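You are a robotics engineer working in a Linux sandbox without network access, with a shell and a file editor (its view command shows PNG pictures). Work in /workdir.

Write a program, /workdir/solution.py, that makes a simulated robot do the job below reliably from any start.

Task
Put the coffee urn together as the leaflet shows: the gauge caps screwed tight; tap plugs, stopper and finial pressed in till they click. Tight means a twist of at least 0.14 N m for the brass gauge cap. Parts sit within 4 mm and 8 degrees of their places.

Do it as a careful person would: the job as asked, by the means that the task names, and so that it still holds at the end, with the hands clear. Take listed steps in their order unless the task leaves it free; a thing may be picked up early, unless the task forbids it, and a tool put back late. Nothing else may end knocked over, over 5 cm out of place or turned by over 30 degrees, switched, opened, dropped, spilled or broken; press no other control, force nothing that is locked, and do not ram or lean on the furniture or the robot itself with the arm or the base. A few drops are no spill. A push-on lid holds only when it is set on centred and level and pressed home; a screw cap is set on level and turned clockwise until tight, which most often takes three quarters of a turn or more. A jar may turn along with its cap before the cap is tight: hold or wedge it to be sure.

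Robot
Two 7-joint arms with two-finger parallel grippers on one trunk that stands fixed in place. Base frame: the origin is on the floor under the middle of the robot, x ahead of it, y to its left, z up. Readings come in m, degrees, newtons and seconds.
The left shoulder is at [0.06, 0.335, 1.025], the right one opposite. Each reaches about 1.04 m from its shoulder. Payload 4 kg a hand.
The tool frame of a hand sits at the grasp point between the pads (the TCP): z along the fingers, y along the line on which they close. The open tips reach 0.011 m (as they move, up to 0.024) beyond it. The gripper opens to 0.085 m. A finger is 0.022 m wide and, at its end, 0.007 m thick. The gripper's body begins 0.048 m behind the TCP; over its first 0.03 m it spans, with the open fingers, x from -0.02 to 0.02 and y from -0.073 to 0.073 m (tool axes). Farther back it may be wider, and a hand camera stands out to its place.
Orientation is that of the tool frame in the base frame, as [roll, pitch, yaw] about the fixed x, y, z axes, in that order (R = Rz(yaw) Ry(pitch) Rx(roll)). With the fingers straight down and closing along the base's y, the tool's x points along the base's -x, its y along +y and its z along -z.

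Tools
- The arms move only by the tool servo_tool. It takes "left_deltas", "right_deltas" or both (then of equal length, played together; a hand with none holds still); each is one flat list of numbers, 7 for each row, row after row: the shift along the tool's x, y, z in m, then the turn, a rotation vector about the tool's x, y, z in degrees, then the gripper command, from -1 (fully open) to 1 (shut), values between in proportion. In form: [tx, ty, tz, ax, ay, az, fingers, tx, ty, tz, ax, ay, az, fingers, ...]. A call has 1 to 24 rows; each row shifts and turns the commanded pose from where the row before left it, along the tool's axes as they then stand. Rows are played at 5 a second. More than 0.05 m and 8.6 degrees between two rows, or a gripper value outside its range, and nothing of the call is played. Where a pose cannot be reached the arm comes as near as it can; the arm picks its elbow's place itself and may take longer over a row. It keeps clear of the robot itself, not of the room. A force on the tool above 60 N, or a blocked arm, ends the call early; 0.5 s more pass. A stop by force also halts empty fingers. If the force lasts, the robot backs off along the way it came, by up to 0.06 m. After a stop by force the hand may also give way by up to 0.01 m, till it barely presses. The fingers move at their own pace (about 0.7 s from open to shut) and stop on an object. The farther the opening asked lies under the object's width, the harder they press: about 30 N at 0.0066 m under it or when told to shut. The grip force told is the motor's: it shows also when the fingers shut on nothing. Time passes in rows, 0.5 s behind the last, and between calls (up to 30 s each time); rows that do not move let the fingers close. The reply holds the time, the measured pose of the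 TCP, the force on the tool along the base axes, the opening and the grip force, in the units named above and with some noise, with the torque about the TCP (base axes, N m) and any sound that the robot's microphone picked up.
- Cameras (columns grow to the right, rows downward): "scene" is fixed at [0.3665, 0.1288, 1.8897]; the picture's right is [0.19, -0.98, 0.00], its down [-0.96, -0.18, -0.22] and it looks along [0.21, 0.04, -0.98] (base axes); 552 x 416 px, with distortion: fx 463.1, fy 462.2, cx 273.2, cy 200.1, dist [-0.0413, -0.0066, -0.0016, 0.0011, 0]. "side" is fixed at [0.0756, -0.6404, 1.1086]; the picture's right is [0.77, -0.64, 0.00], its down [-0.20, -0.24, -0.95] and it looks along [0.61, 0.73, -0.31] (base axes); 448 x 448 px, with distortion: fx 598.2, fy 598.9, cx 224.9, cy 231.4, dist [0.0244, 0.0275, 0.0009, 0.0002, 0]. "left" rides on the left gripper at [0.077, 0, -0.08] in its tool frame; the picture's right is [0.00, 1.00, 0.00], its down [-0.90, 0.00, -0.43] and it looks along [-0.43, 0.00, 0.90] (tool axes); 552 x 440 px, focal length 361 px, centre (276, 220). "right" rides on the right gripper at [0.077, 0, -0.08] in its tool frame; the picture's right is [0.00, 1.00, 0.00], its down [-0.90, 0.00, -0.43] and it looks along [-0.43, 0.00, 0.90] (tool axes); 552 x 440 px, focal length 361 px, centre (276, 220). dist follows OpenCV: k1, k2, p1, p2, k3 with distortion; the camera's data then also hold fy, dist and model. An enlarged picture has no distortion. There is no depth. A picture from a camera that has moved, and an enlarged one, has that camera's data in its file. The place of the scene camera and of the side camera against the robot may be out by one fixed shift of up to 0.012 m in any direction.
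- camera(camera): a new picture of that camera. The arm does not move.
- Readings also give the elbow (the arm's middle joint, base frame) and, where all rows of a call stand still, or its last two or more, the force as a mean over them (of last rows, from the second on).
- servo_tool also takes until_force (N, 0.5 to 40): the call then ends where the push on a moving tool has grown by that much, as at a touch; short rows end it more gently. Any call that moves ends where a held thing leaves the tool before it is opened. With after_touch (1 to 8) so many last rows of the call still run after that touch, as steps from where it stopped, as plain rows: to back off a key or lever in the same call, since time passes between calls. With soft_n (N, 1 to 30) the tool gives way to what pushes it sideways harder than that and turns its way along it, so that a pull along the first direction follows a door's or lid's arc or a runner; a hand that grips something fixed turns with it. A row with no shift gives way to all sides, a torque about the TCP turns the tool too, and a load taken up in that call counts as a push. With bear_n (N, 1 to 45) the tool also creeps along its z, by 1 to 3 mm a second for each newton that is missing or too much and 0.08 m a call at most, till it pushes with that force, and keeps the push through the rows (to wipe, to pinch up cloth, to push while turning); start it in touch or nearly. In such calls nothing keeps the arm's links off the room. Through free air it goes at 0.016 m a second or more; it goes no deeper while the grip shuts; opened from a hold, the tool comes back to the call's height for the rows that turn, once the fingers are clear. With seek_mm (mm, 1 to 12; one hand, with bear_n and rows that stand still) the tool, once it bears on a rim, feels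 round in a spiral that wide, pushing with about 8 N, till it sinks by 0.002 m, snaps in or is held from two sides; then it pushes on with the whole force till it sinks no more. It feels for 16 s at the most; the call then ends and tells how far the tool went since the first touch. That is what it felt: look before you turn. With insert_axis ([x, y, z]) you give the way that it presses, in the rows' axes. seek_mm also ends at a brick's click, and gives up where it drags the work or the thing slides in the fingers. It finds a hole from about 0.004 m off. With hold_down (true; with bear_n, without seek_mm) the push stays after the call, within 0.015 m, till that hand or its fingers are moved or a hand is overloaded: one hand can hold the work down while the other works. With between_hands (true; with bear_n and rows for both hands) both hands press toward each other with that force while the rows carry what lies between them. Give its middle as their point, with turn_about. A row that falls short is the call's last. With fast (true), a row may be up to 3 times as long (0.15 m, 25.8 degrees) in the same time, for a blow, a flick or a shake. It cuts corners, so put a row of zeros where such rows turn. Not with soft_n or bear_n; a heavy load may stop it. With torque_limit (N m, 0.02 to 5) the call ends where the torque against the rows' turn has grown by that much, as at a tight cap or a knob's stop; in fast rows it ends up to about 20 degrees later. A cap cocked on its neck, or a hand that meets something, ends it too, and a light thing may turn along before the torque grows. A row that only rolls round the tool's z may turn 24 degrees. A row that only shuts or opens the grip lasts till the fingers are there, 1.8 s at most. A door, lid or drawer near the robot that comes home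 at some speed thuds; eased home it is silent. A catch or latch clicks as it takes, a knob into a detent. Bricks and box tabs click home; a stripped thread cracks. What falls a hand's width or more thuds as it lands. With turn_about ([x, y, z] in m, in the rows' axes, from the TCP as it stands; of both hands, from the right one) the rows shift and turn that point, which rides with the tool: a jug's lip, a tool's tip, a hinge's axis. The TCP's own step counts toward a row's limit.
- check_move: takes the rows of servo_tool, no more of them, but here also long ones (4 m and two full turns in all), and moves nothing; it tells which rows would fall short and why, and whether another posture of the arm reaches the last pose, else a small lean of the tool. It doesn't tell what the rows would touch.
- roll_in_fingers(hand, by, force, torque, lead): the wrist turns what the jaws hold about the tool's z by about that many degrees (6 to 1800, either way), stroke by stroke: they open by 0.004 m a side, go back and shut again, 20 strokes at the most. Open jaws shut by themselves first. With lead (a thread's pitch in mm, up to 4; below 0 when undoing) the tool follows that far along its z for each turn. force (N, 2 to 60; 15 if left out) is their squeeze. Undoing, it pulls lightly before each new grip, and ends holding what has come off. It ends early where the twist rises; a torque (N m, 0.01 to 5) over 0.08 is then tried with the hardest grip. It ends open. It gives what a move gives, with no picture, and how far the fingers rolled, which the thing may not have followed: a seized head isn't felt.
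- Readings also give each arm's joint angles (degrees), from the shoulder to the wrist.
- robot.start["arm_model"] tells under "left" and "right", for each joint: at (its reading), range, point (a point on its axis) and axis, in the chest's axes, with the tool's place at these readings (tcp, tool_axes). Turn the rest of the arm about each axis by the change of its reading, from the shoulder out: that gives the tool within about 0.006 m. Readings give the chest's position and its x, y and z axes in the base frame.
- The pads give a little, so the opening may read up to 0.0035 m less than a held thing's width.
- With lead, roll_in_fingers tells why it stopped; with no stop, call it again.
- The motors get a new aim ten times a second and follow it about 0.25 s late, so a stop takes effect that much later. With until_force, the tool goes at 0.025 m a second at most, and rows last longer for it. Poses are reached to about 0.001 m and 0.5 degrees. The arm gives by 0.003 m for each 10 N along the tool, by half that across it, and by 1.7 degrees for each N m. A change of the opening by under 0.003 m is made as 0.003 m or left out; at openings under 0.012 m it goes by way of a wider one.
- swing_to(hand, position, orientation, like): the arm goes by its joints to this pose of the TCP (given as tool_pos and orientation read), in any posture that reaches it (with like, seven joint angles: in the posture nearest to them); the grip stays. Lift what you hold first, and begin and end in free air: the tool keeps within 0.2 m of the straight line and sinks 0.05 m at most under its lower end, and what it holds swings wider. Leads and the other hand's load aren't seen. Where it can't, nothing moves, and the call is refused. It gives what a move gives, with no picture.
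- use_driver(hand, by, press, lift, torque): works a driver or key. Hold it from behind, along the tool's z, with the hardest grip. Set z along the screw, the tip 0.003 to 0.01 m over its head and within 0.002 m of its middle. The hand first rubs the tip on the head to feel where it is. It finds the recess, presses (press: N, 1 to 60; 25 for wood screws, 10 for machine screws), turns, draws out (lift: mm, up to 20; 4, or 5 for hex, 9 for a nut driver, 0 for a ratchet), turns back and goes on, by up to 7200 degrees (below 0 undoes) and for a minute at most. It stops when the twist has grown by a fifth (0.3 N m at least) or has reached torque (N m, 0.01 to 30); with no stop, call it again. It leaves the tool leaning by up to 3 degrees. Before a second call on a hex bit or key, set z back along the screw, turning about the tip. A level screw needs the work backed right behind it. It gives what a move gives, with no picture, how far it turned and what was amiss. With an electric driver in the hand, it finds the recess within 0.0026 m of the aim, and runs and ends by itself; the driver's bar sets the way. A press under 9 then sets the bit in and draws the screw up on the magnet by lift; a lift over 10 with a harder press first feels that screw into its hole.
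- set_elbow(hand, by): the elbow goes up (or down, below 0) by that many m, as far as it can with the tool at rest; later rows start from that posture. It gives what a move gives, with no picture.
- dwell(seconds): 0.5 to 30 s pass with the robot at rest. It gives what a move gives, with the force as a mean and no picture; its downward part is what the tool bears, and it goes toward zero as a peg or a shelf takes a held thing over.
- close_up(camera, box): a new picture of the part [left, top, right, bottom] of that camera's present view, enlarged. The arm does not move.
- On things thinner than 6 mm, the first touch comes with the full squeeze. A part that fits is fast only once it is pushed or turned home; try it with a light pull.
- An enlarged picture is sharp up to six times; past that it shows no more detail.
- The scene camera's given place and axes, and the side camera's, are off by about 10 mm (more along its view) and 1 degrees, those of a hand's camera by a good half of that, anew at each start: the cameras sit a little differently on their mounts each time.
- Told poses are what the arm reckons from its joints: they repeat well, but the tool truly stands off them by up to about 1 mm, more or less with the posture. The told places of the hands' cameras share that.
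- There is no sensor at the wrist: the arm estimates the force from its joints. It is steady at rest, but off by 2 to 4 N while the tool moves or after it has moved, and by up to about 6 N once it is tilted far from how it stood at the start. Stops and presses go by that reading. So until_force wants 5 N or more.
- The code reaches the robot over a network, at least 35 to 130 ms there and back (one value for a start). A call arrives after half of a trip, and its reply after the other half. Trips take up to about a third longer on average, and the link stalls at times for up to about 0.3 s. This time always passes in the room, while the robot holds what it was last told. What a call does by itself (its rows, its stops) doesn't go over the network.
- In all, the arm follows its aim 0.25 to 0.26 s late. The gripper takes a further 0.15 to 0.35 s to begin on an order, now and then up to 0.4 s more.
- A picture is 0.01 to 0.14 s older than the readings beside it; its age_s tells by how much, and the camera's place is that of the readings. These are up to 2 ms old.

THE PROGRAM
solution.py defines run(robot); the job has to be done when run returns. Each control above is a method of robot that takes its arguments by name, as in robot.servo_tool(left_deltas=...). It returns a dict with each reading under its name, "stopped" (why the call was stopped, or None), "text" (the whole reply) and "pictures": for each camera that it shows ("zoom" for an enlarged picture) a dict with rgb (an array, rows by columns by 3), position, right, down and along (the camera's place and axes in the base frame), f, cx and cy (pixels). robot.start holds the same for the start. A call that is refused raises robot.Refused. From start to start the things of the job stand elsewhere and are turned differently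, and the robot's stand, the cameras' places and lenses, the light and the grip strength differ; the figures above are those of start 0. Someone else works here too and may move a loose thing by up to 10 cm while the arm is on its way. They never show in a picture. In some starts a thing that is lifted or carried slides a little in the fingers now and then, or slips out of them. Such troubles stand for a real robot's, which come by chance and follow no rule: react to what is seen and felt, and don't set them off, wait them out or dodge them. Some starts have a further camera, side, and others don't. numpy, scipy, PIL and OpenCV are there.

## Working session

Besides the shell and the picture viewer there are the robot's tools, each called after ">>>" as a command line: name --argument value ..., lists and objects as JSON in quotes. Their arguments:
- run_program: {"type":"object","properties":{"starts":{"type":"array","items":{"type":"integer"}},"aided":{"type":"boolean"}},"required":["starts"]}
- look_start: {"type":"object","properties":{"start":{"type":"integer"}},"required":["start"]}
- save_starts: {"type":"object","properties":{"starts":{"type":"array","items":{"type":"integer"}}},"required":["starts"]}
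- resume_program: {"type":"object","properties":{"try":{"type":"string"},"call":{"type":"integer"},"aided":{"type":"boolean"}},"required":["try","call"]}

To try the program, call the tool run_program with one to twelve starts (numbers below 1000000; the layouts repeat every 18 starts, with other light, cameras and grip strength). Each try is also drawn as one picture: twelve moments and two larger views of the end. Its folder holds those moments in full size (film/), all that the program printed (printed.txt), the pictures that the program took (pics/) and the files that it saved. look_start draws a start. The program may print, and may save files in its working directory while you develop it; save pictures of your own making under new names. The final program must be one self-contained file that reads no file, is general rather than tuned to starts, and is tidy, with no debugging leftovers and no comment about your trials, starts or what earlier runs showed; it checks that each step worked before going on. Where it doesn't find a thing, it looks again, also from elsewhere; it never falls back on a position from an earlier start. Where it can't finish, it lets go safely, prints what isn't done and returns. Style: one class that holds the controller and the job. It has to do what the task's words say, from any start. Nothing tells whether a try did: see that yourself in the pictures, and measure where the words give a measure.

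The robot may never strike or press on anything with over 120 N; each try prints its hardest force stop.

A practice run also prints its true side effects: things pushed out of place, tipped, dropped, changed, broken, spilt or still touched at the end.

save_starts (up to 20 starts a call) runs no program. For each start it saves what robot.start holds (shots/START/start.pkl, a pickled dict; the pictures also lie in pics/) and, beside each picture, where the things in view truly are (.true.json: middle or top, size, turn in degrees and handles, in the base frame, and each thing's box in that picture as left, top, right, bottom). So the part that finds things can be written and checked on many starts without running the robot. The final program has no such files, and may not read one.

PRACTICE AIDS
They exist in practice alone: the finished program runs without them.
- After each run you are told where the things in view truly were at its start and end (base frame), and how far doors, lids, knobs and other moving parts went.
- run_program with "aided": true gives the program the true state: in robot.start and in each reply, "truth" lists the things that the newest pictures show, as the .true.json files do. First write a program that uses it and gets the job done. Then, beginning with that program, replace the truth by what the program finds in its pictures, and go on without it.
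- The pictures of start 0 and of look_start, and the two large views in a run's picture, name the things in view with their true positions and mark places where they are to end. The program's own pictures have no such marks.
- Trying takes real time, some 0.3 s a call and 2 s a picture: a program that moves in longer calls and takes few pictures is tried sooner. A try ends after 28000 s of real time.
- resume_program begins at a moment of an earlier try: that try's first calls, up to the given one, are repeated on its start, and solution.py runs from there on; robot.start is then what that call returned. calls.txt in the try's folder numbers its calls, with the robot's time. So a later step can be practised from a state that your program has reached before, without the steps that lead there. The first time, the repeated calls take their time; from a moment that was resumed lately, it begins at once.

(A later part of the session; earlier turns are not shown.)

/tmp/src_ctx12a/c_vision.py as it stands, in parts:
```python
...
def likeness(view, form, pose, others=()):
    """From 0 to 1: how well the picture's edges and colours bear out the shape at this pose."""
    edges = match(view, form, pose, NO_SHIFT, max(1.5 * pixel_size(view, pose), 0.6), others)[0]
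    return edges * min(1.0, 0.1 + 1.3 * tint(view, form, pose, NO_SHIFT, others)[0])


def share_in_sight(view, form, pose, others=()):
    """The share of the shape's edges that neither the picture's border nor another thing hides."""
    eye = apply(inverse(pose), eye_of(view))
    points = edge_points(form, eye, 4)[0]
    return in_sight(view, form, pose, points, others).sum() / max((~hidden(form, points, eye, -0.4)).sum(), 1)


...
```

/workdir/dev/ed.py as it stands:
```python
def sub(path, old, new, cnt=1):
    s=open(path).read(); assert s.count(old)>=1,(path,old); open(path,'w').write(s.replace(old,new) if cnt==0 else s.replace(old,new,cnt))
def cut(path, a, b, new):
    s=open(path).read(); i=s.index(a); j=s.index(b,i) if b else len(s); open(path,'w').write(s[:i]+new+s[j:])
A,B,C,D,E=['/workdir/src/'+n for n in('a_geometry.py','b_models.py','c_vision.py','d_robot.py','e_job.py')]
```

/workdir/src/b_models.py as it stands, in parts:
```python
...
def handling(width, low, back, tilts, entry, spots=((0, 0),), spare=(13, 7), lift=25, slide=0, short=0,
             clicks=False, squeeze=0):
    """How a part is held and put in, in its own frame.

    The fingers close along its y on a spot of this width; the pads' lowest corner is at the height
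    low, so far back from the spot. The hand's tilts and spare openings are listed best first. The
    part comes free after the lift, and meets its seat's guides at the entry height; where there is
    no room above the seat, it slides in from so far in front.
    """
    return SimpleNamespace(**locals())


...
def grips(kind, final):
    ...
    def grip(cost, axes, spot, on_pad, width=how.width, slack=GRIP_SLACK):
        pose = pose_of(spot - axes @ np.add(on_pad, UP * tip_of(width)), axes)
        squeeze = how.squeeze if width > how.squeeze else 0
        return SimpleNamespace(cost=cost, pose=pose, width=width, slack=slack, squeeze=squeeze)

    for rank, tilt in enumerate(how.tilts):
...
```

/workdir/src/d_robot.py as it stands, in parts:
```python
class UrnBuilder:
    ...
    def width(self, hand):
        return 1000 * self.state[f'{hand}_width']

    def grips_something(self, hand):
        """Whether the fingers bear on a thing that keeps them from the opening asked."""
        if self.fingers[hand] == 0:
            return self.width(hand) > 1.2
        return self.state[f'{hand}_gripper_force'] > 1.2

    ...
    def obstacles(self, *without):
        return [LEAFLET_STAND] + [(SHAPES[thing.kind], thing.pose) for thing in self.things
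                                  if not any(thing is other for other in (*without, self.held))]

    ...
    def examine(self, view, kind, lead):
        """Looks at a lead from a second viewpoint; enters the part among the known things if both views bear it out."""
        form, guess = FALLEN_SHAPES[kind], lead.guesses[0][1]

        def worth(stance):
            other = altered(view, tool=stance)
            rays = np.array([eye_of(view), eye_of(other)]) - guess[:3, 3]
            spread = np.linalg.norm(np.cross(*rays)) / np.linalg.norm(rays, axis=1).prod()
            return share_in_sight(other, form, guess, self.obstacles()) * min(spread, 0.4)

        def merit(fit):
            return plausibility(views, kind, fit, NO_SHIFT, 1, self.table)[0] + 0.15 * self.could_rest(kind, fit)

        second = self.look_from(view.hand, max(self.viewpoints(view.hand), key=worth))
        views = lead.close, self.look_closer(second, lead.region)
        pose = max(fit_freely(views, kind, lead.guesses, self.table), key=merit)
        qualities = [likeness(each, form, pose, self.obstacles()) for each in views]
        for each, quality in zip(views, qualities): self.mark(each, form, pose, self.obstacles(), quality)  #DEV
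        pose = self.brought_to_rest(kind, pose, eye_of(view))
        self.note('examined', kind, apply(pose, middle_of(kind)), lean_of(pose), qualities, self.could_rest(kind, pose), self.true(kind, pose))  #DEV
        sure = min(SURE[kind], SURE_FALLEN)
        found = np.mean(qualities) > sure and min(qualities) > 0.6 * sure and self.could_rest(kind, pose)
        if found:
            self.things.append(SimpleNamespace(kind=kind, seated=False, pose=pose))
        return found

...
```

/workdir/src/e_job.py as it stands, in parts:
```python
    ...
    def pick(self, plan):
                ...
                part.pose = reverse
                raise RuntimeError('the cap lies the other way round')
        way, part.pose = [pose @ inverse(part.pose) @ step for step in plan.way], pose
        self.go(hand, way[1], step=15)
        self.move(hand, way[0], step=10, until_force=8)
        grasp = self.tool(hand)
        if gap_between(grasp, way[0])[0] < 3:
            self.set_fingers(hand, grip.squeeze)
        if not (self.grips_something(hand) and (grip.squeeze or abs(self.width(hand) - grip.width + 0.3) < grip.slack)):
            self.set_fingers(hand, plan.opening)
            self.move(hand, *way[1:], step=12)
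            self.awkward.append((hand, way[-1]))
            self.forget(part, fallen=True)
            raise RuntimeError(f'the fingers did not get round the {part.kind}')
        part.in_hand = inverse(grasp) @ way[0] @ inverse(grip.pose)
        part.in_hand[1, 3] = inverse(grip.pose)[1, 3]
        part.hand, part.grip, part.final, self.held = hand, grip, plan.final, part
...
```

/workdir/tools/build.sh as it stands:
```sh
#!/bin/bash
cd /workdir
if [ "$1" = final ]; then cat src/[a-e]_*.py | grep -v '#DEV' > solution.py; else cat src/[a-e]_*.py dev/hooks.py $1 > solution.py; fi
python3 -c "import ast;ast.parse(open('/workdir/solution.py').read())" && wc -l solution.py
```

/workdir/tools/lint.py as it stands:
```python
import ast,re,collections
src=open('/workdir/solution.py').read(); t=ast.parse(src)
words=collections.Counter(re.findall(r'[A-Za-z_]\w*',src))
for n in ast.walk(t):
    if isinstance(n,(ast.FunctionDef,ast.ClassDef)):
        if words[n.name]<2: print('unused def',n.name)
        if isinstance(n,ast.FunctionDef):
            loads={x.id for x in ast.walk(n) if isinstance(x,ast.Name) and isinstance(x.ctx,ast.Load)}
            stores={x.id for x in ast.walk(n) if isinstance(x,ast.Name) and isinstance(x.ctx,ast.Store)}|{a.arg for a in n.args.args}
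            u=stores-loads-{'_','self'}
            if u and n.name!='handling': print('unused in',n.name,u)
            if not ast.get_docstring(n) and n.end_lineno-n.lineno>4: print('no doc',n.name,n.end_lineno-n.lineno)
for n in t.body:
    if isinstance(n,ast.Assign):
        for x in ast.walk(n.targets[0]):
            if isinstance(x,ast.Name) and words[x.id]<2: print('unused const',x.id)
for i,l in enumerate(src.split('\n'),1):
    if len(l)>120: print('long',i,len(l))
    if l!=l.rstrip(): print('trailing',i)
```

View /workdir/v/a.png

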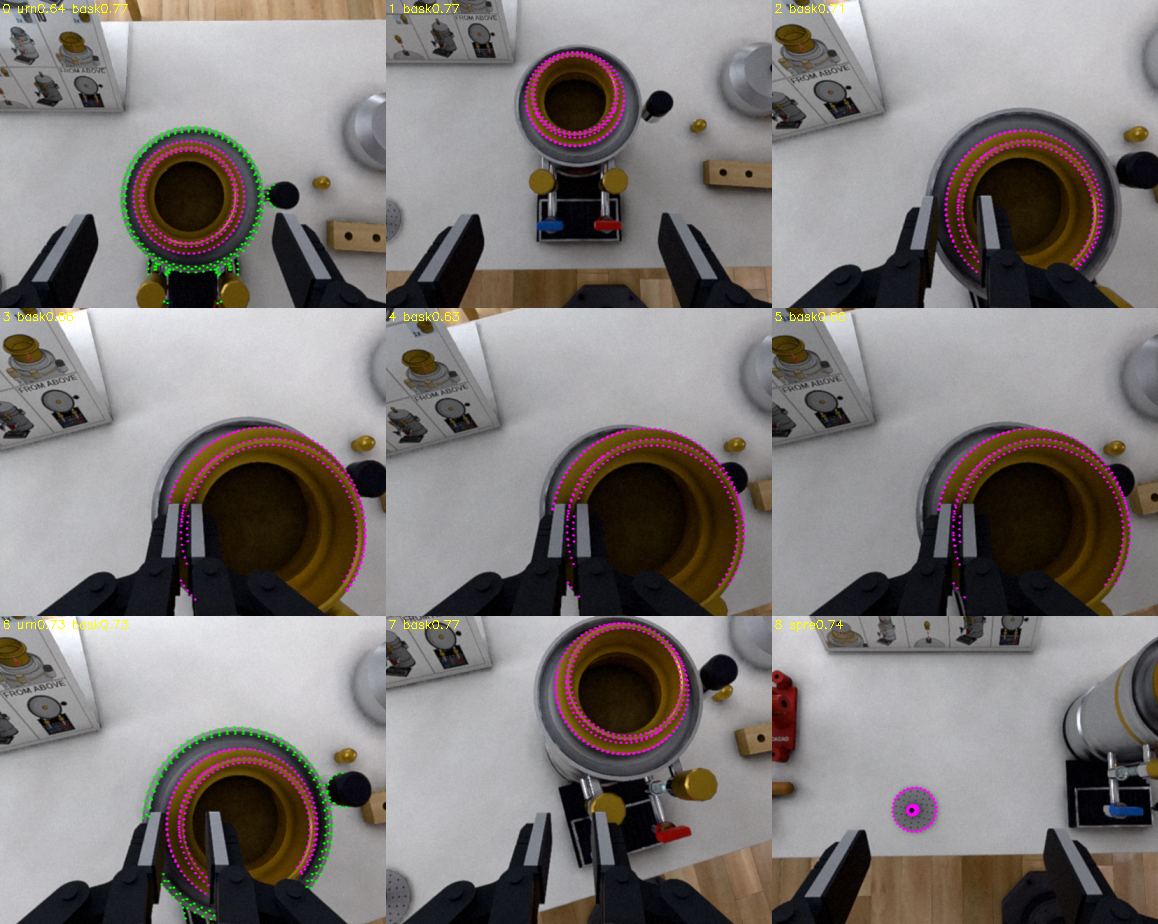

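```bash
cd /workdir && python3 tools/s.py 060_start150 | cut -c1-400 | tail -4; grep -n -B3 -A12 "slipped\|does not sit" runs/060_start150/out.txt | cut -c1-200 | head -50
```

```text
p64 glass r c8 T35 b0.51 g0.61 g0.63 B0.69 g0.63 B0.69 h-0.5 S[1.4 0.1 2.9] 0.60 0.35
p71 seal r c12 T30 b0.88 g0.74 g0.67 B0.74 g0.69 B0.73 h0.0 S[-0.1 0 -1.9] 0.84 0.78
p78 seal r c10 T22 b0.84 g0.64 g0.55 B0.70 g0.58 B0.69 *thud h0.0 S[-0.8 -0.2 -3.0] 0.05 0.05 !! Trying again: the seal does not sit as it should. !! Trying again: there is no room to take the seal. !! Trying again: there is no room to take the seal. !! Trying again: there is no room to take the seal. !! Trying again: there is no room to take the seal. !! Trying again: there is no room to take the
p196 seal l c92 T75 <! lean 57.43 final True w 18.70 world 47.64> b0.01 !! Trying again: the seal is not where it was. !! Trying again: there is no room to take the seal. !! Trying again: there is no room to take the seal. !! Trying again: there is no room to take the seal. !! Stopped: there is no room to take the seal. Not done: seal, cap, cap, stopper, pot, basket, spreader, lid, fin
331-#268 t=384 r [515.5 42.6 1007.8] e[-0.1 0.1 -0.2][-0.1 -0.4 -0.2] F[-0.5 1.6 0.0] w=25.6 g=0.0 j=[64,28,30,84,-6,51,-22] 
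332-   pic 83 #269
333-   seated seal [-0.8 -0.2 -3.0] 0.05 0.05 
334:Trying again: the seal does not sit as it should.
335-#271 t=387 r [568.1 -166.8 1111.2] e[0.9 -0.3 0.2][-0.1 0.4 0.1] F[-1.3 1.3 -0.1] w=85.3 g=0.0 j=[57,13,41,90,1,52,-19] 
336-   pic 84 #272
337-   pic 85 #273
338-   lead seal [517.5 -110.0 723.5] 0.43 
339-   pic 86 #274
340-   lead seal [574.2 60.1 842.5] () ()
341-#276 t=390 r [718.6 -150.6 1084.1] e[-0.1 0.9 -0.1][0.2 -0.3 -0.1] F[-0.5 1.4 -0.2] w=85.3 g=0.0 j=[34,37,33,57,-16,66,-7] 
342-   pic 87 #277
343-   pic 88 #278
344-   examined seal [525.6 -111.6 728.2] 90.00 (0.55 0.68) True 
345-Trying again: there is no room to take the seal.
346-#280 t=423 r [586.6 108.9 1120.6] e[-0.6 0.4 -0.4][-0.2 0.2 -0.1] F[-1.3 1.6 -0.5] w=85.3 g=0.1 j=[64,41,39,45,-7,76,-38] 
```

```bash
cd /workdir && python3 tools/resume.py 060_start150 272 7 seal 70 2; tools/build.sh /tmp/r.py
```

```text
[('urn', True), ('grid', True), ('basket', False), ('pot', False), ('spreader', False), ('tray', True), ('lid', False), ('rack', False), ('blue plug', True), ('red plug', True), ('glass', True), ('glass', True), ('stopper', False), ('cap', False), ('cap', False), ('finial', False), ('seal', True)] 7
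1991 solution.py
```

>>> resume_program --try "060_start150" --call 269

```text
start 150: the program ran to its end; ended at 1370 s after 439 calls; force stops 0; side effects: none; picture: runs/064_start150/film.png
truly, at the start (base frame, m): inner coffee pot middle [0.763, 0.29, 0.78], turned -84.0 degrees; brass filter basket middle [0.767, 0.482, 0.75], turned -89.0 degrees; water spreader middle [0.569, 0.508, 0.733], turned -118.0 degrees; domed urn lid middle [0.859, -0.139, 0.765], turned -94.0 degrees; urn drip tray middle [0.542, 0.329, 0.73], turned -91.0 degrees; black drip grid middle [0.642, 0.287, 0.734], turned -86.0 degrees; gauge glass middle [0.621, -0.125, 0.777], turned -84.0 degrees; orange gauge seal middle [0.552, -0.045, 0.724], turned -95.0 degrees; gauge glass middle [0.625, -0.172, 0.777], turned -84.0 degrees; orange gauge seal middle [0.516, -0.041, 0.724], turned -92.0 degrees; brass finial middle [0.619, -0.045, 0.738], turned -61.0 degrees; brass gauge cap middle [0.509, -0.095, 0.734], turned -92.0 degrees; blue tap plug middle [0.63, -0.222, 0.748], turned -84.0 degrees; brass gauge cap middle [0.561, -0.214, 0.734], turned -92.0 degrees; red tap plug middle [0.636, -0.278, 0.748], turned -84.0 degrees; black filler stopper middle [0.565, -0.311, 0.734], turned -89.0 degrees
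truly, at the end (base frame, m): inner coffee pot middle [0.763, 0.29, 0.78], turned -84.0 degrees; brass filter basket middle [0.767, 0.482, 0.75], turned -89.0 degrees; water spreader middle [0.569, 0.508, 0.733], turned -118.0 degrees; domed urn lid middle [0.859, -0.139, 0.765], turned -94.0 degrees; urn drip tray middle [0.566, 0.11, 0.734], turned -90.0 degrees; black drip grid middle [0.567, 0.11, 0.742], turned -90.0 degrees; gauge glass middle [0.623, 0.149, 0.876], turned -60.0 degrees; orange gauge seal middle [0.623, 0.15, 0.919], turned -106.0 degrees; gauge glass middle [0.624, 0.069, 0.875], turned -75.0 degrees; orange gauge seal middle [0.523, -0.109, 0.729], turned -43.0 degrees; brass finial middle [0.619, -0.045, 0.738], turned -61.0 degrees; brass gauge cap middle [0.506, -0.092, 0.734], turned -91.0 degrees; blue tap plug middle [0.567, 0.15, 0.831], turned -90.0 degrees; brass gauge cap middle [0.561, -0.214, 0.734], turned -92.0 degrees; red tap plug middle [0.567, 0.07, 0.831], turned -91.0 degrees; black filler stopper middle [0.565, -0.311, 0.734], turned -89.0 degrees
Trying again: the fingers did not get round the seal.
Trying again: the fingers did not get round the seal.
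Trying again: the fingers did not get round the seal.
Trying again: the fingers did not get round the seal.
Trying again: the fingers did not get round the seal.
Trying again: the fingers did not get round the seal.
Trying again: the fingers did not get round the seal.
Trying again: the fingers did not get round the seal.
Trying again: the fingers did not get round the seal.
Trying again: the fingers did not get round the seal.
Stopped: the fingers did not get round the seal. Not done: seal, cap.
spent {'check_move': (80, 112), 'servo_tool': (179, 110), 'camera': (81, 34), 'close_up': (95, 39), 'swing_to': (4, 4)} 903 cpu 597
```

```bash
cd /workdir && head -90 runs/064_start150/out.txt | cut -c1-200
```

```text
#2 t=386 r [599.4 68.4 1088.2] e[0.6 0.2 -0.3][0.0 -0.0 -0.1] F[-0.5 2.5 0.9] w=85.3 g=0.0 j=[68,35,39,65,0,58,-39] 
   pic 0 #3
#4 t=388 r [488.9 68.4 1103.3] e[-0.5 -0.2 0.1][0.0 0.0 0.1] F[-0.8 0.5 -0.4] w=85.3 g=0.0 j=[86,26,45,79,8,58,-51] 
   pic 1 #5
   seated seal [0.9 -1.0 -3.0] 0.07 0.03 
#7 t=391 r [567.8 -167.1 1112.3] e[0.6 -0.6 1.3][-0.1 -0.1 0.0] F[-1.2 0.6 0.4] w=85.3 g=0.0 j=[60,13,45,91,0,51,-18] 
   pic 2 #8
   pic 3 #9
   lead seal [522.5 -112.5 723.5] 0.35 
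   pic 4 #10
   lead seal [573.9 62.2 842.8] () ()
#12 t=395 r [718.5 -151.4 1083.9] e[-0.2 0.1 -0.3][0.1 -0.1 -0.2] F[-0.6 2.4 -0.9] w=85.3 g=0.0 j=[36,38,38,57,-20,67,-5] 
   pic 5 #13
   pic 6 #14
   examined seal [525.6 -111.8 728.3] 90.00 (0.56 0.63) True 
   pick seal right 183.69 28.80 100.42 80.10
   ! lean 90.00 final False w 15.80 world 34.18
#16 t=429 r [530.2 -124.1 788.0] e[-1.4 -1.0 0.8][0.2 0.3 0.3] F[-1.3 1.2 -0.8] w=29.3 g=0.1 j=[-7,57,-22,82,-16,58,128] 
   pic 7 #17
   before [0.6 -0.6 -0.0] 0.61 
#18 t=430 r [532.3 -123.7 771.9] e[0.1 -0.1 -0.2][-0.3 -0.1 -0.2] F[-1.0 -0.3 -0.9] w=29.3 g=0.1 j=[-7,58,-22,82,-16,56,128] 
#19 t=432 r [531.7 -123.3 747.2] e[-0.5 0.3 0.1][0.2 0.1 -0.1] F[0.5 1.5 -1.1] w=29.3 g=0.0 j=[-7,61,-22,82,-16,54,129] 
#20 t=434 r [531.7 -123.4 747.3]  F[0.7 1.6 -1.0] w=13.2 g=0.0 j=[-7,61,-22,82,-16,54,129] 
#21 t=435 r [531.7 -123.4 747.2]  F[0.5 1.6 -1.0] w=28.4 g=0.2 j=[-7,61,-22,82,-16,54,129] 
#22 t=437 r [532.8 -123.5 787.0] e[0.6 0.1 -0.1][-0.1 -0.1 0.1] F[-0.6 0.5 -0.7] w=28.4 g=0.1 j=[-7,57,-23,82,-15,57,127] 
Trying again: the fingers did not get round the seal.
#24 t=442 r [567.2 -166.4 1110.0] e[0.0 0.1 -1.0][-0.3 0.1 0.2] F[-0.7 0.9 -0.3] w=85.3 g=0.1 j=[61,13,46,91,0,51,-18] 
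   pic 8 #25
   pic 9 #26
   lead seal [524.3 -110.9 727.2] 0.37 
   pic 10 #27
   lead seal [573.9 64.8 842.2] () ()
#29 t=445 r [719.2 -151.0 1084.8] e[0.5 0.5 0.6][0.3 0.2 -0.2] F[0.2 0.5 -0.3] w=85.3 g=0.0 j=[35,38,37,56,-19,68,-6] 
   pic 11 #30
   pic 12 #31
   examined seal [524.7 -111.6 728.3] 90.00 (0.51 0.63) True 
   pick seal right 174.23 22 117.57 90.00
   ! lean 90.00 final False w 9 world 9.36
#33 t=473 r [529.7 -121.6 786.0] e[0.3 -1.0 -0.9][0.1 -0.2 0.3] F[0.5 1.5 -1.5] w=21.6 g=0.1 j=[39,50,36,92,-44,56,-47] 
   pic 13 #34
   before [1.0 -1.5 -0.0] 0.66 
#35 t=474 r [530.3 -122.1 771.9] e[-0.2 -0.1 0.0][0.1 -0.2 -0.0] F[-0.6 1.0 -0.9] w=21.6 g=0.1 j=[39,51,35,92,-45,55,-46] 
#36 t=476 r [530.0 -122.1 746.9] e[-0.5 -0.1 0.0][-0.0 0.3 -0.0] F[0.3 0.5 0.0] w=21.6 g=0.0 j=[38,54,35,92,-48,54,-44] 
#37 t=477 r [530.0 -122.1 746.9]  F[0.4 0.7 -0.2] w=4.3 g=34.9 j=[38,54,35,92,-48,54,-44] 
#38 t=478 r [530.0 -122.1 746.9]  F[0.4 0.4 -0.1] w=22.0 g=0.0 j=[38,54,35,92,-48,54,-44] 
#39 t=480 r [530.6 -122.1 787.4] e[0.1 -0.1 0.5][-0.2 -0.1 -0.1] F[0.4 0.0 -1.0] w=22.0 g=0.1 j=[40,50,37,91,-44,57,-47] 
Trying again: the fingers did not get round the seal.
#41 t=484 r [587.2 109.1 1120.9] e[0.0 0.6 -0.1][-0.1 -0.3 0.0] F[-0.8 0.0 0.1] w=85.3 g=0.1 j=[66,42,43,46,-10,75,-36] 
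   pic 14 #42
   pic 15 #43
   lead seal [625.0 170.0 723.5] 0.25 
   pic 16 #44
   lead seal [623.0 69.7 928.2] () ()
   pic 17 #45
   lead seal [746.1 426.9 777.8] 0.13 
   pic 18 #46
   lead seal [573.8 70.9 840.8] () ()
   pic 19 #47
   lead seal [724.9 445.4 777.8] 0.22 
#49 t=488 r [566.3 -166.8 1110.2] e[-0.9 -0.3 -0.8][0.1 0.2 0.1] F[-0.7 1.0 -0.3] w=85.3 g=0.1 j=[64,13,50,91,-2,51,-16] 
   pic 20 #50
   pic 21 #51
   examined seal [606.8 175.1 728.3] 90.00 (0.16 0.05) True 
#53 t=494 r [589.1 109.2 1121.7] e[1.9 0.7 0.7][0.0 0.1 0.0] F[-0.5 0.7 -0.9] w=85.3 g=0.1 j=[65,42,44,45,-11,76,-36] 
   pic 22 #54
   pic 23 #55
   examined seal [719.8 451.7 776.0] 59.30 (0.51 0.47) True 
   pick seal left 79.61 31.70 44.72 90.00
   ! lean 59.30 final True w 18.70 world 31.25
#56 t=503 rswing [470.3 -270.5 1120.4] e[0.3 -0.5 0.4][0.1 0.0 0.1] F[-0.7 0.3 -0.4] w=85.3 g=0.0 j=[-2,-3,-13,101,4,57,-12] 
#58 t=508 l [706.1 440.0 831.2] e[0.0 0.1 -0.4][-0.0 -0.0 0.1] F[0.9 0.4 2.5] w=32.1 g=0.0 j=[-2,47,-4,87,50,33,106] 
   pic 24 #59
   before [-0.3 2.4 -0.0] 0.02 
Trying again: the seal is not where it was.
#62 t=515 l [587.4 113.3 1115.2] e[-0.7 1.0 0.9][-0.1 0.0 -0.3] F[0.2 0.8 1.6] w=85.3 g=0.0 j=[37,16,9,82,13,56,-33] 
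   pic 25 #63
   pic 26 #64
   lead seal [623.0 69.7 928.2] () ()
   pic 27 #65
   lead seal [743.4 429.5 777.9] 0.11 
   pic 28 #66
   lead seal [724.9 442.8 777.9] 0.12 
   pic 29 #67
   lead seal [795.4 456.6 773.7] 0.16 
#69 t=520 l [654.4 523.3 1050.7] e[-1.0 0.7 0.3][-0.0 -0.2 0.3] F[0.0 0.0 2.2] w=85.3 g=0.0 j=[-51,51,-42,49,-8,83,84] 
   pic 30 #70
   pic 31 #71
   examined seal [808.4 482.3 759.9] 70.35 (0.00 0.18) False 
#73 t=526 l [567.4 386.5 1104.8] e[-0.7 -0.8 0.5][0.1 0.1 -0.2] F[0.0 1.4 2.1] w=85.3 g=0.0 j=[-25,8,-18,95,-2,48,9] 
   pic 32 #74
```

```bash
cd /workdir && python3 tools/pv.py 064_start150 3 6 7 13 14 23 c=3 s=0.9; grep -E "pick|lean|examined|Trying|before" runs/064_start150/out.txt | cut -c1-120 | sed -n 12,100p
```

```text
   examined seal [719.8 451.7 776.0] 59.30 (0.51 0.47) True 
   pick seal left 79.61 31.70 44.72 90.00
   ! lean 59.30 final True w 18.70 world 31.25
   before [-0.3 2.4 -0.0] 0.02 
Trying again: the seal is not where it was.
   examined seal [808.4 482.3 759.9] 70.35 (0.00 0.18) False 
   examined seal [731.7 481.5 734.2] 62.60 (0.00 0.00) False 
   examined seal [751.1 430.1 777.1] 79.11 (0.10 0.05) True 
   examined seal [787.6 516.3 778.8] 116.62 (0.12 0.30) True 
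   examined seal [777.4 518.8 774.4] 90.00 (0.10 0.04) True 
   examined seal [605.8 176.1 731.2] 90.00 (0.05 0.01) True 
   examined seal [755.1 449.0 758.5] 128.81 (0.00 0.00) False 
   examined seal [524.0 -111.5 728.2] 90.00 (0.50 0.63) True 
   pick seal right 187.05 22 117.42 90.00
   ! lean 90.00 final False w 9 world 5.65
   before [0.9 -1.7 0.0] 0.65 
Trying again: the fingers did not get round the seal.
   examined seal [524.2 -112.7 730.8] 90.00 (0.52 0.69) True 
   pick seal right 187.49 28.80 115.34 99.90
   ! lean 90.00 final False w 15.80 world 30.31
   before [1.5 -2.6 -0.1] 0.49 
Trying again: the fingers did not get round the seal.
   examined seal [523.5 -111.3 728.3] 90.00 (0.54 0.67) True 
   pick seal right 188.17 28.80 122.88 90.00
   ! lean 90.00 final False w 15.80 world 4.65
   before [0.5 -1.2 -0.0] 0.53 
Trying again: the fingers did not get round the seal.
   examined seal [524.3 -110.7 728.3] 90.00 (0.58 0.61) True 
   pick seal right 173.78 22 -50.41 90.00
   ! lean 90.00 final False w 9 world 9.18
   before [0.3 -1.0 0.1] 0.54 
Trying again: the fingers did not get round the seal.
   examined seal [524.2 -111.2 728.3] 90.00 (0.53 0.65) True 
   pick seal right 188.15 22 -48.77 90.00
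   ! lean 90.00 final False w 9 world 10.46
   before [0.1 -0.9 0.0] 0.65 
Trying again: the fingers did not get round the seal.
   examined seal [523.0 -111.3 728.3] 90.00 (0.65 0.55) True 
   pick seal right 195.25 28.80 130.28 90.00
   ! lean 90.00 final False w 15.80 world 4.61
   before [0.6 -0.9 -0.1] 0.54 
Trying again: the fingers did not get round the seal.
   examined seal [523.5 -110.5 728.3] 90.00 (0.69 0.46) True 
   pick seal right 204.59 22 140.17 90.00
   ! lean 90.00 final False w 9 world 17.94
   before [0.0 -0.7 0.0] 0.65 
Trying again: the fingers did not get round the seal.
   examined seal [521.6 -109.6 728.3] 90.00 (0.72 0.63) True 
   pick seal right 209.13 22 139.14 90.00
   ! lean 90.00 final False w 9 world 17.98
   before [-0.1 -0.7 -0.0] 0.63 
Trying again: the fingers did not get round the seal.
   examined seal [521.4 -109.4 728.3] 90.00 (0.69 0.59) True 
   pick seal right 213.58 28.80 137.84 99.90
   ! lean 90.00 final False w 15.80 world 15.38
   before [1.0 -0.8 -0.0] 0.70 
Trying again: the fingers did not get round the seal.
   examined seal [520.5 -108.5 728.3] 90.00 (0.68 0.58) True 
   pick seal right 241.48 22 131.57 90.00
   ! lean 90.00 final False w 9 world 19.35
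   before [-0.2 0.0 0.0] 0.62 
Trying again: the fingers did not get round the seal.
   examined seal [520.8 -108.6 728.3] 90.00 (0.73 0.53) True 
   pick seal right 270.18 22 130.29 90.00
   ! lean 90.00 final False w 9 world 19.62
   before [0.3 -1.0 0.0] 0.64 
Trying again: the fingers did not get round the seal.
   examined seal [765.1 463.7 738.2] 128.86 (0.00 0.00) False 
   examined seal [755.4 449.3 758.7] 128.87 (0.00 0.00) False 
   examined seal [521.3 -108.2 728.3] 90.00 (0.56 0.74) True 
   pick seal right 210.60 28.80 128.62 80.10
   ! lean 90.00 final False w 15.80 world 11.98
   before [0.4 -1.6 -0.0] 0.54 
Trying again: the fingers did not get round the seal.
   examined seal [604.7 175.8 728.2] 90.00 (0.09 0.03) True 
   examined seal [728.1 458.0 759.0] 57.01 (0.51 0.48) False 
   examined seal [523.2 -108.6 728.2] 90.00 (0.33 0.75) True 
   pick seal right 226.56 28.80 144.01 99.90
   ! lean 90.00 final False w 15.80 world 10.49
   before [-0.3 -0.7 -0.0] 0.69 
Trying again: the fingers did not get round the seal.
   examined seal [521.7 -107.4 728.3] 90.00 (0.55 0.76) True 
   pick seal right 229.10 28.80 130.69 80.10
   ! lean 90.00 final False w 15.80 world 12.10
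   before [0.6 -1.9 0.0] 0.55 
Trying again: the fingers did not get round the seal.
   examined seal [522.1 -107.9 728.2] 90.00 (0.56 0.74) True 
   pick seal right 231.63 28.80 139.58 80.10
   ! lean 90.00 final False w 15.80 world 11.69
```

View /workdir/v/a.png

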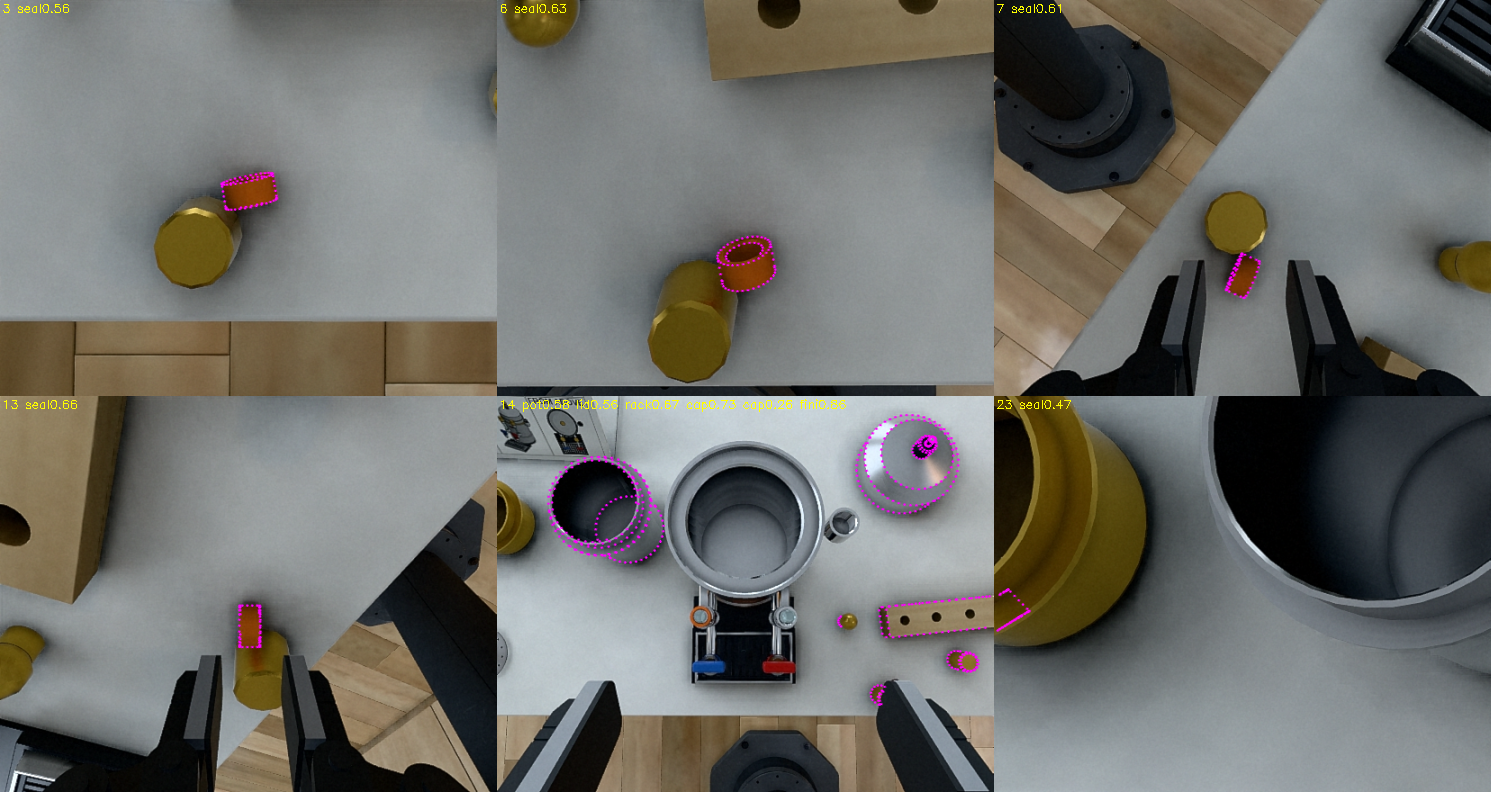

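```bash
cd /workdir && for f in runs/0[456]*/out.txt; do grep -A9 -E "final False w (9|15.80) world" $f | grep -E "final False|^#.* g=[1-9][0-9]*\.|Trying" | sed -E 's/^#[0-9]+ t=[0-9]+ [lr] \[[^]]*\].* (w=[0-9.]+ g=[0-9.]+).*/\1/' | tr '\n' ' ' | sed 's/   ! lean/\n/g' | sed "s|^|$(dirname $f) |" ; done 2>/dev/null | grep -E "w=|Trying" | cut -c1-200 | head -50
```

```text
runs/064_start150  90.00 final False w 15.80 world 34.18 Trying again: the fingers did not get round the seal. 
runs/064_start150  90.00 final False w 9 world 9.36 w=4.3 g=34.9 Trying again: the fingers did not get round the seal. 
runs/064_start150  90.00 final False w 9 world 5.65 w=4.8 g=34.7 Trying again: the fingers did not get round the seal. 
runs/064_start150  90.00 final False w 15.80 world 30.31 Trying again: the fingers did not get round the seal. 
runs/064_start150  90.00 final False w 15.80 world 4.65 Trying again: the fingers did not get round the seal. 
runs/064_start150  90.00 final False w 9 world 9.18 w=4.3 g=34.8 Trying again: the fingers did not get round the seal. 
runs/064_start150  90.00 final False w 9 world 10.46 w=4.8 g=34.6 Trying again: the fingers did not get round the seal. 
runs/064_start150  90.00 final False w 15.80 world 4.61 Trying again: the fingers did not get round the seal. 
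runs/064_start150  90.00 final False w 9 world 17.94 w=4.8 g=34.6 Trying again: the fingers did not get round the seal. 
runs/064_start150  90.00 final False w 9 world 17.98 w=4.8 g=34.4 Trying again: the fingers did not get round the seal. 
runs/064_start150  90.00 final False w 15.80 world 15.38 Trying again: the fingers did not get round the seal. 
runs/064_start150  90.00 final False w 9 world 19.35 w=4.3 g=35.0 Trying again: the fingers did not get round the seal. 
runs/064_start150  90.00 final False w 9 world 19.62 w=4.3 g=34.5 Trying again: the fingers did not get round the seal. 
runs/064_start150  90.00 final False w 15.80 world 11.98 Trying again: the fingers did not get round the seal. 
runs/064_start150  90.00 final False w 15.80 world 10.49 Trying again: the fingers did not get round the seal. 
runs/064_start150  90.00 final False w 15.80 world 12.10 Trying again: the fingers did not get round the seal. 
runs/064_start150  90.00 final False w 15.80 world 11.69 Trying again: the fingers did not get round the seal. 
runs/064_start150  90.00 final False w 15.80 world 15.05 Trying again: the fingers did not get round the seal. 
runs/064_start150  90.00 final False w 9 world 33.75 w=4.8 g=34.4 
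```

```bash
cd /workdir && grep -l "pick seal" runs/*/out.txt | while read f; do grep -A9 -E "pick seal" $f | grep -A8 -E "! lean" | grep -E "! lean|^#.* g=[1-9][0-9]*\.|Trying" | sed -E 's/^#[0-9]+ t=[0-9]+ [lr] \[[^]]*\].* (w=[0-9.]+ g=[0-9.]+).*/\1/' | tr '\n' ' ' | sed 's/   ! lean/\n/g' | sed "s|^|$(dirname $f) |"; echo ; done 2>/dev/null | grep -E "w=|Trying" | grep -v 064_ | cut -c1-200 | head -30; grep -A9 "pick seal" runs/061_start161/out.txt | cut -c1-170 | head -12
```

```text
runs/048_start15  90.00 final True w 18.70 world 0.00 Trying again: the seal is not where it was. 
runs/048_start16  90.00 final True w 18.70 world 0.00 Trying again: the seal is not where it was. 
runs/050_start116  90.00 final False w 18.70 world 45.00 w=14.0 g=3.5 w=14.0 g=3.3 
runs/050_start116  90.00 final True w 18.70 world 6.88 w=14.3 g=3.4 w=14.3 g=2.9 
runs/050_start118  90.00 final True w 18.70 world 4.49 w=14.0 g=2.9 w=14.0 g=3.0 
runs/060_start150  57.43 final True w 18.70 world 47.64 Trying again: the seal is not where it was. 
   pick seal right 11.46 31.70 30.00 150.00
#220 t=304 r [578.3 -42.4 786.8] e[0.1 0.0 -0.2][0.1 -0.2 -0.1] F[2.2 1.4 0.5] w=32.4 g=0.1 j=[28,43,-1,108,5,-2,-4] 
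   pic 71 #221
   before [0.5 -1.3 -0.1] 0.86 
#222 t=305 r [578.7 -44.3 772.6] e[-0.0 -0.5 0.7][-0.3 0.2 0.4] F[0.7 -0.4 0.2] w=32.4 g=0.1 j=[28,45,-1,108,6,-3,-3] 
#223 t=307 r [578.7 -43.6 746.8] e[-0.0 0.2 -0.1][0.2 0.1 -0.0] F[1.9 0.4 0.3] w=32.4 g=0.0 j=[28,48,-1,108,5,-7,-3] 
#224 t=308 r [578.9 -43.7 747.1]  F[2.0 0.2 0.4] w=13.2 g=5.3 j=[28,48,-1,108,5,-7,-3] 
#225 t=310 r [578.5 -43.6 786.4] e[-0.2 0.2 -0.5][-0.1 -0.1 -0.1] F[0.7 0.8 1.7] w=13.2 g=5.7 j=[28,43,-1,108,5,-2,-3] 
   pic 72 #226
   grip 0.61 
--
   pick seal right 10.47 31.70 0.00 158.00
```

```bash
cd /workdir && cat > /tmp/e3.py <<'EOF'
exec(open('/workdir/dev/ed.py').read())
sub(B, """        squeeze = how.squeeze if width > how.squeeze else 0
        return SimpleNamespace(cost=cost, pose=pose, width=width, slack=slack, squeeze=squeeze)
""", """        return SimpleNamespace(cost=cost, pose=pose, width=width, slack=np.inf if how.squeeze else slack,
                               squeeze=how.squeeze if width == how.width else 0)
""")
sub(E, "if not (self.grips_something(hand) and (grip.squeeze or abs(self.width(hand) - grip.width + 0.3) < grip.slack)):",
       "if not self.grips_something(hand) or abs(self.width(hand) - grip.width + 0.3) > grip.slack:")
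sub(D, "        qualities = [likeness(each, form, pose, self.obstacles()) for each in views]\n",
"""        qualities = [likeness(each, form, pose, self.obstacles())
                     * min(1, 2.5 * share_in_sight(each, form, pose, self.obstacles())) for each in views]
""")
sub(B, """    no room above the seat, it slides in from so far in front.
""", """    no room above the seat, it slides in from so far in front, is let down a little short of its seat
    and pushed home. A soft part is squeezed only to the given opening.
""")
EOF
python3 /tmp/e3.py; tools/build.sh /tmp/r.py
```

```text
1993 solution.py
```

>>> resume_program --try "060_start150" --call 269

```text
start 150: the program ran to its end; ended at 705 s after 148 calls; force stops 0; side effects: none; picture: runs/065_start150/film.png
truly, at the start (base frame, m): inner coffee pot middle [0.763, 0.29, 0.78], turned -84.0 degrees; brass filter basket middle [0.767, 0.482, 0.75], turned -89.0 degrees; water spreader middle [0.569, 0.508, 0.733], turned -118.0 degrees; domed urn lid middle [0.859, -0.139, 0.765], turned -94.0 degrees; urn drip tray middle [0.542, 0.329, 0.73], turned -91.0 degrees; black drip grid middle [0.642, 0.287, 0.734], turned -86.0 degrees; gauge glass middle [0.621, -0.125, 0.777], turned -84.0 degrees; orange gauge seal middle [0.552, -0.045, 0.724], turned -95.0 degrees; gauge glass middle [0.625, -0.172, 0.777], turned -84.0 degrees; orange gauge seal middle [0.516, -0.041, 0.724], turned -92.0 degrees; brass finial middle [0.619, -0.045, 0.738], turned -61.0 degrees; brass gauge cap middle [0.509, -0.095, 0.734], turned -92.0 degrees; blue tap plug middle [0.63, -0.222, 0.748], turned -84.0 degrees; brass gauge cap middle [0.561, -0.214, 0.734], turned -92.0 degrees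; red tap plug middle [0.636, -0.278, 0.748], turned -84.0 degrees; black filler stopper middle [0.565, -0.311, 0.734], turned -89.0 degrees
truly, at the end (base frame, m): inner coffee pot middle [0.763, 0.29, 0.78], turned -84.0 degrees; brass filter basket middle [0.767, 0.482, 0.75], turned -89.0 degrees; water spreader middle [0.569, 0.508, 0.733], turned -118.0 degrees; domed urn lid middle [0.859, -0.139, 0.765], turned -94.0 degrees; urn drip tray middle [0.566, 0.11, 0.734], turned -90.0 degrees; black drip grid middle [0.567, 0.11, 0.742], turned -90.0 degrees; gauge glass middle [0.623, 0.149, 0.875], turned -60.0 degrees; orange gauge seal middle [0.623, 0.15, 0.919], turned -106.0 degrees; gauge glass middle [0.623, 0.07, 0.875], turned -73.0 degrees; orange gauge seal middle [0.623, 0.07, 0.919], turned -31.0 degrees; brass finial middle [0.619, -0.045, 0.738], turned -61.0 degrees; brass gauge cap middle [0.509, -0.095, 0.734], turned -91.0 degrees; blue tap plug middle [0.567, 0.15, 0.831], turned -90.0 degrees; brass gauge cap middle [0.623, 0.15, 0.92], turned -60.0 degrees; red tap plug middle [0.567, 0.07, 0.831], turned -91.0 degrees; black filler stopper middle [0.565, -0.311, 0.734], turned -89.0 degrees
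Trying again: the seal has to be taken anew.
Trying again: the seal got stuck on the end of the glass.
Trying again: the seal has to be taken anew.
The coffee urn is put together.
spent {'check_move': (18, 9), 'servo_tool': (84, 75), 'camera': (29, 13), 'close_up': (12, 5), 'swing_to': (3, 3), 'roll_in_fingers': (2, 53)} 206 cpu 47
```

```bash
cd /workdir && python3 tools/s.py 065_start150 | cut -c1-400; tools/build.sh final && python3 tools/lint.py | grep long; tools/build.sh
```

```text
065_start150 S[0 0.8 -3.0] 0.06 0.04
p7 seal r c183 T100 <! lean 90.00 final False w 15.80 world 24.96> b0.60 <! set down 90.00 24.84> !! Trying again: the seal has to be taken anew.
p14 seal r c70 T75 <! lean 90.00 final True w 18.70 world 15.00> b0.68 g0.50 g0.67 B0.74 g0.66 B0.74 h0.0 <! 18.30> !! Trying again: the seal got stuck on the end of the glass. <! set down 90.00 14.80> !! Trying again: the seal has to be taken anew.
p27 seal r c70 T90 <! lean 90.00 final True w 18.70 world 13.68> b0.71 g0.59 g0.68 B0.76 g0.66 B0.76 h0.0 S[-1.0 0.4 2.0] 0.85 0.70
p34 cap r c1 T25 b0.75 g0.71 g0.68 B0.79 g0.67 B0.80 h0.2 S[-0.2 -0.3 0.1] 0.76 0.73 B0.77 r920.0 r157.0 !! The coffee urn is put together.
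1892 solution.py
1970 solution.py
```

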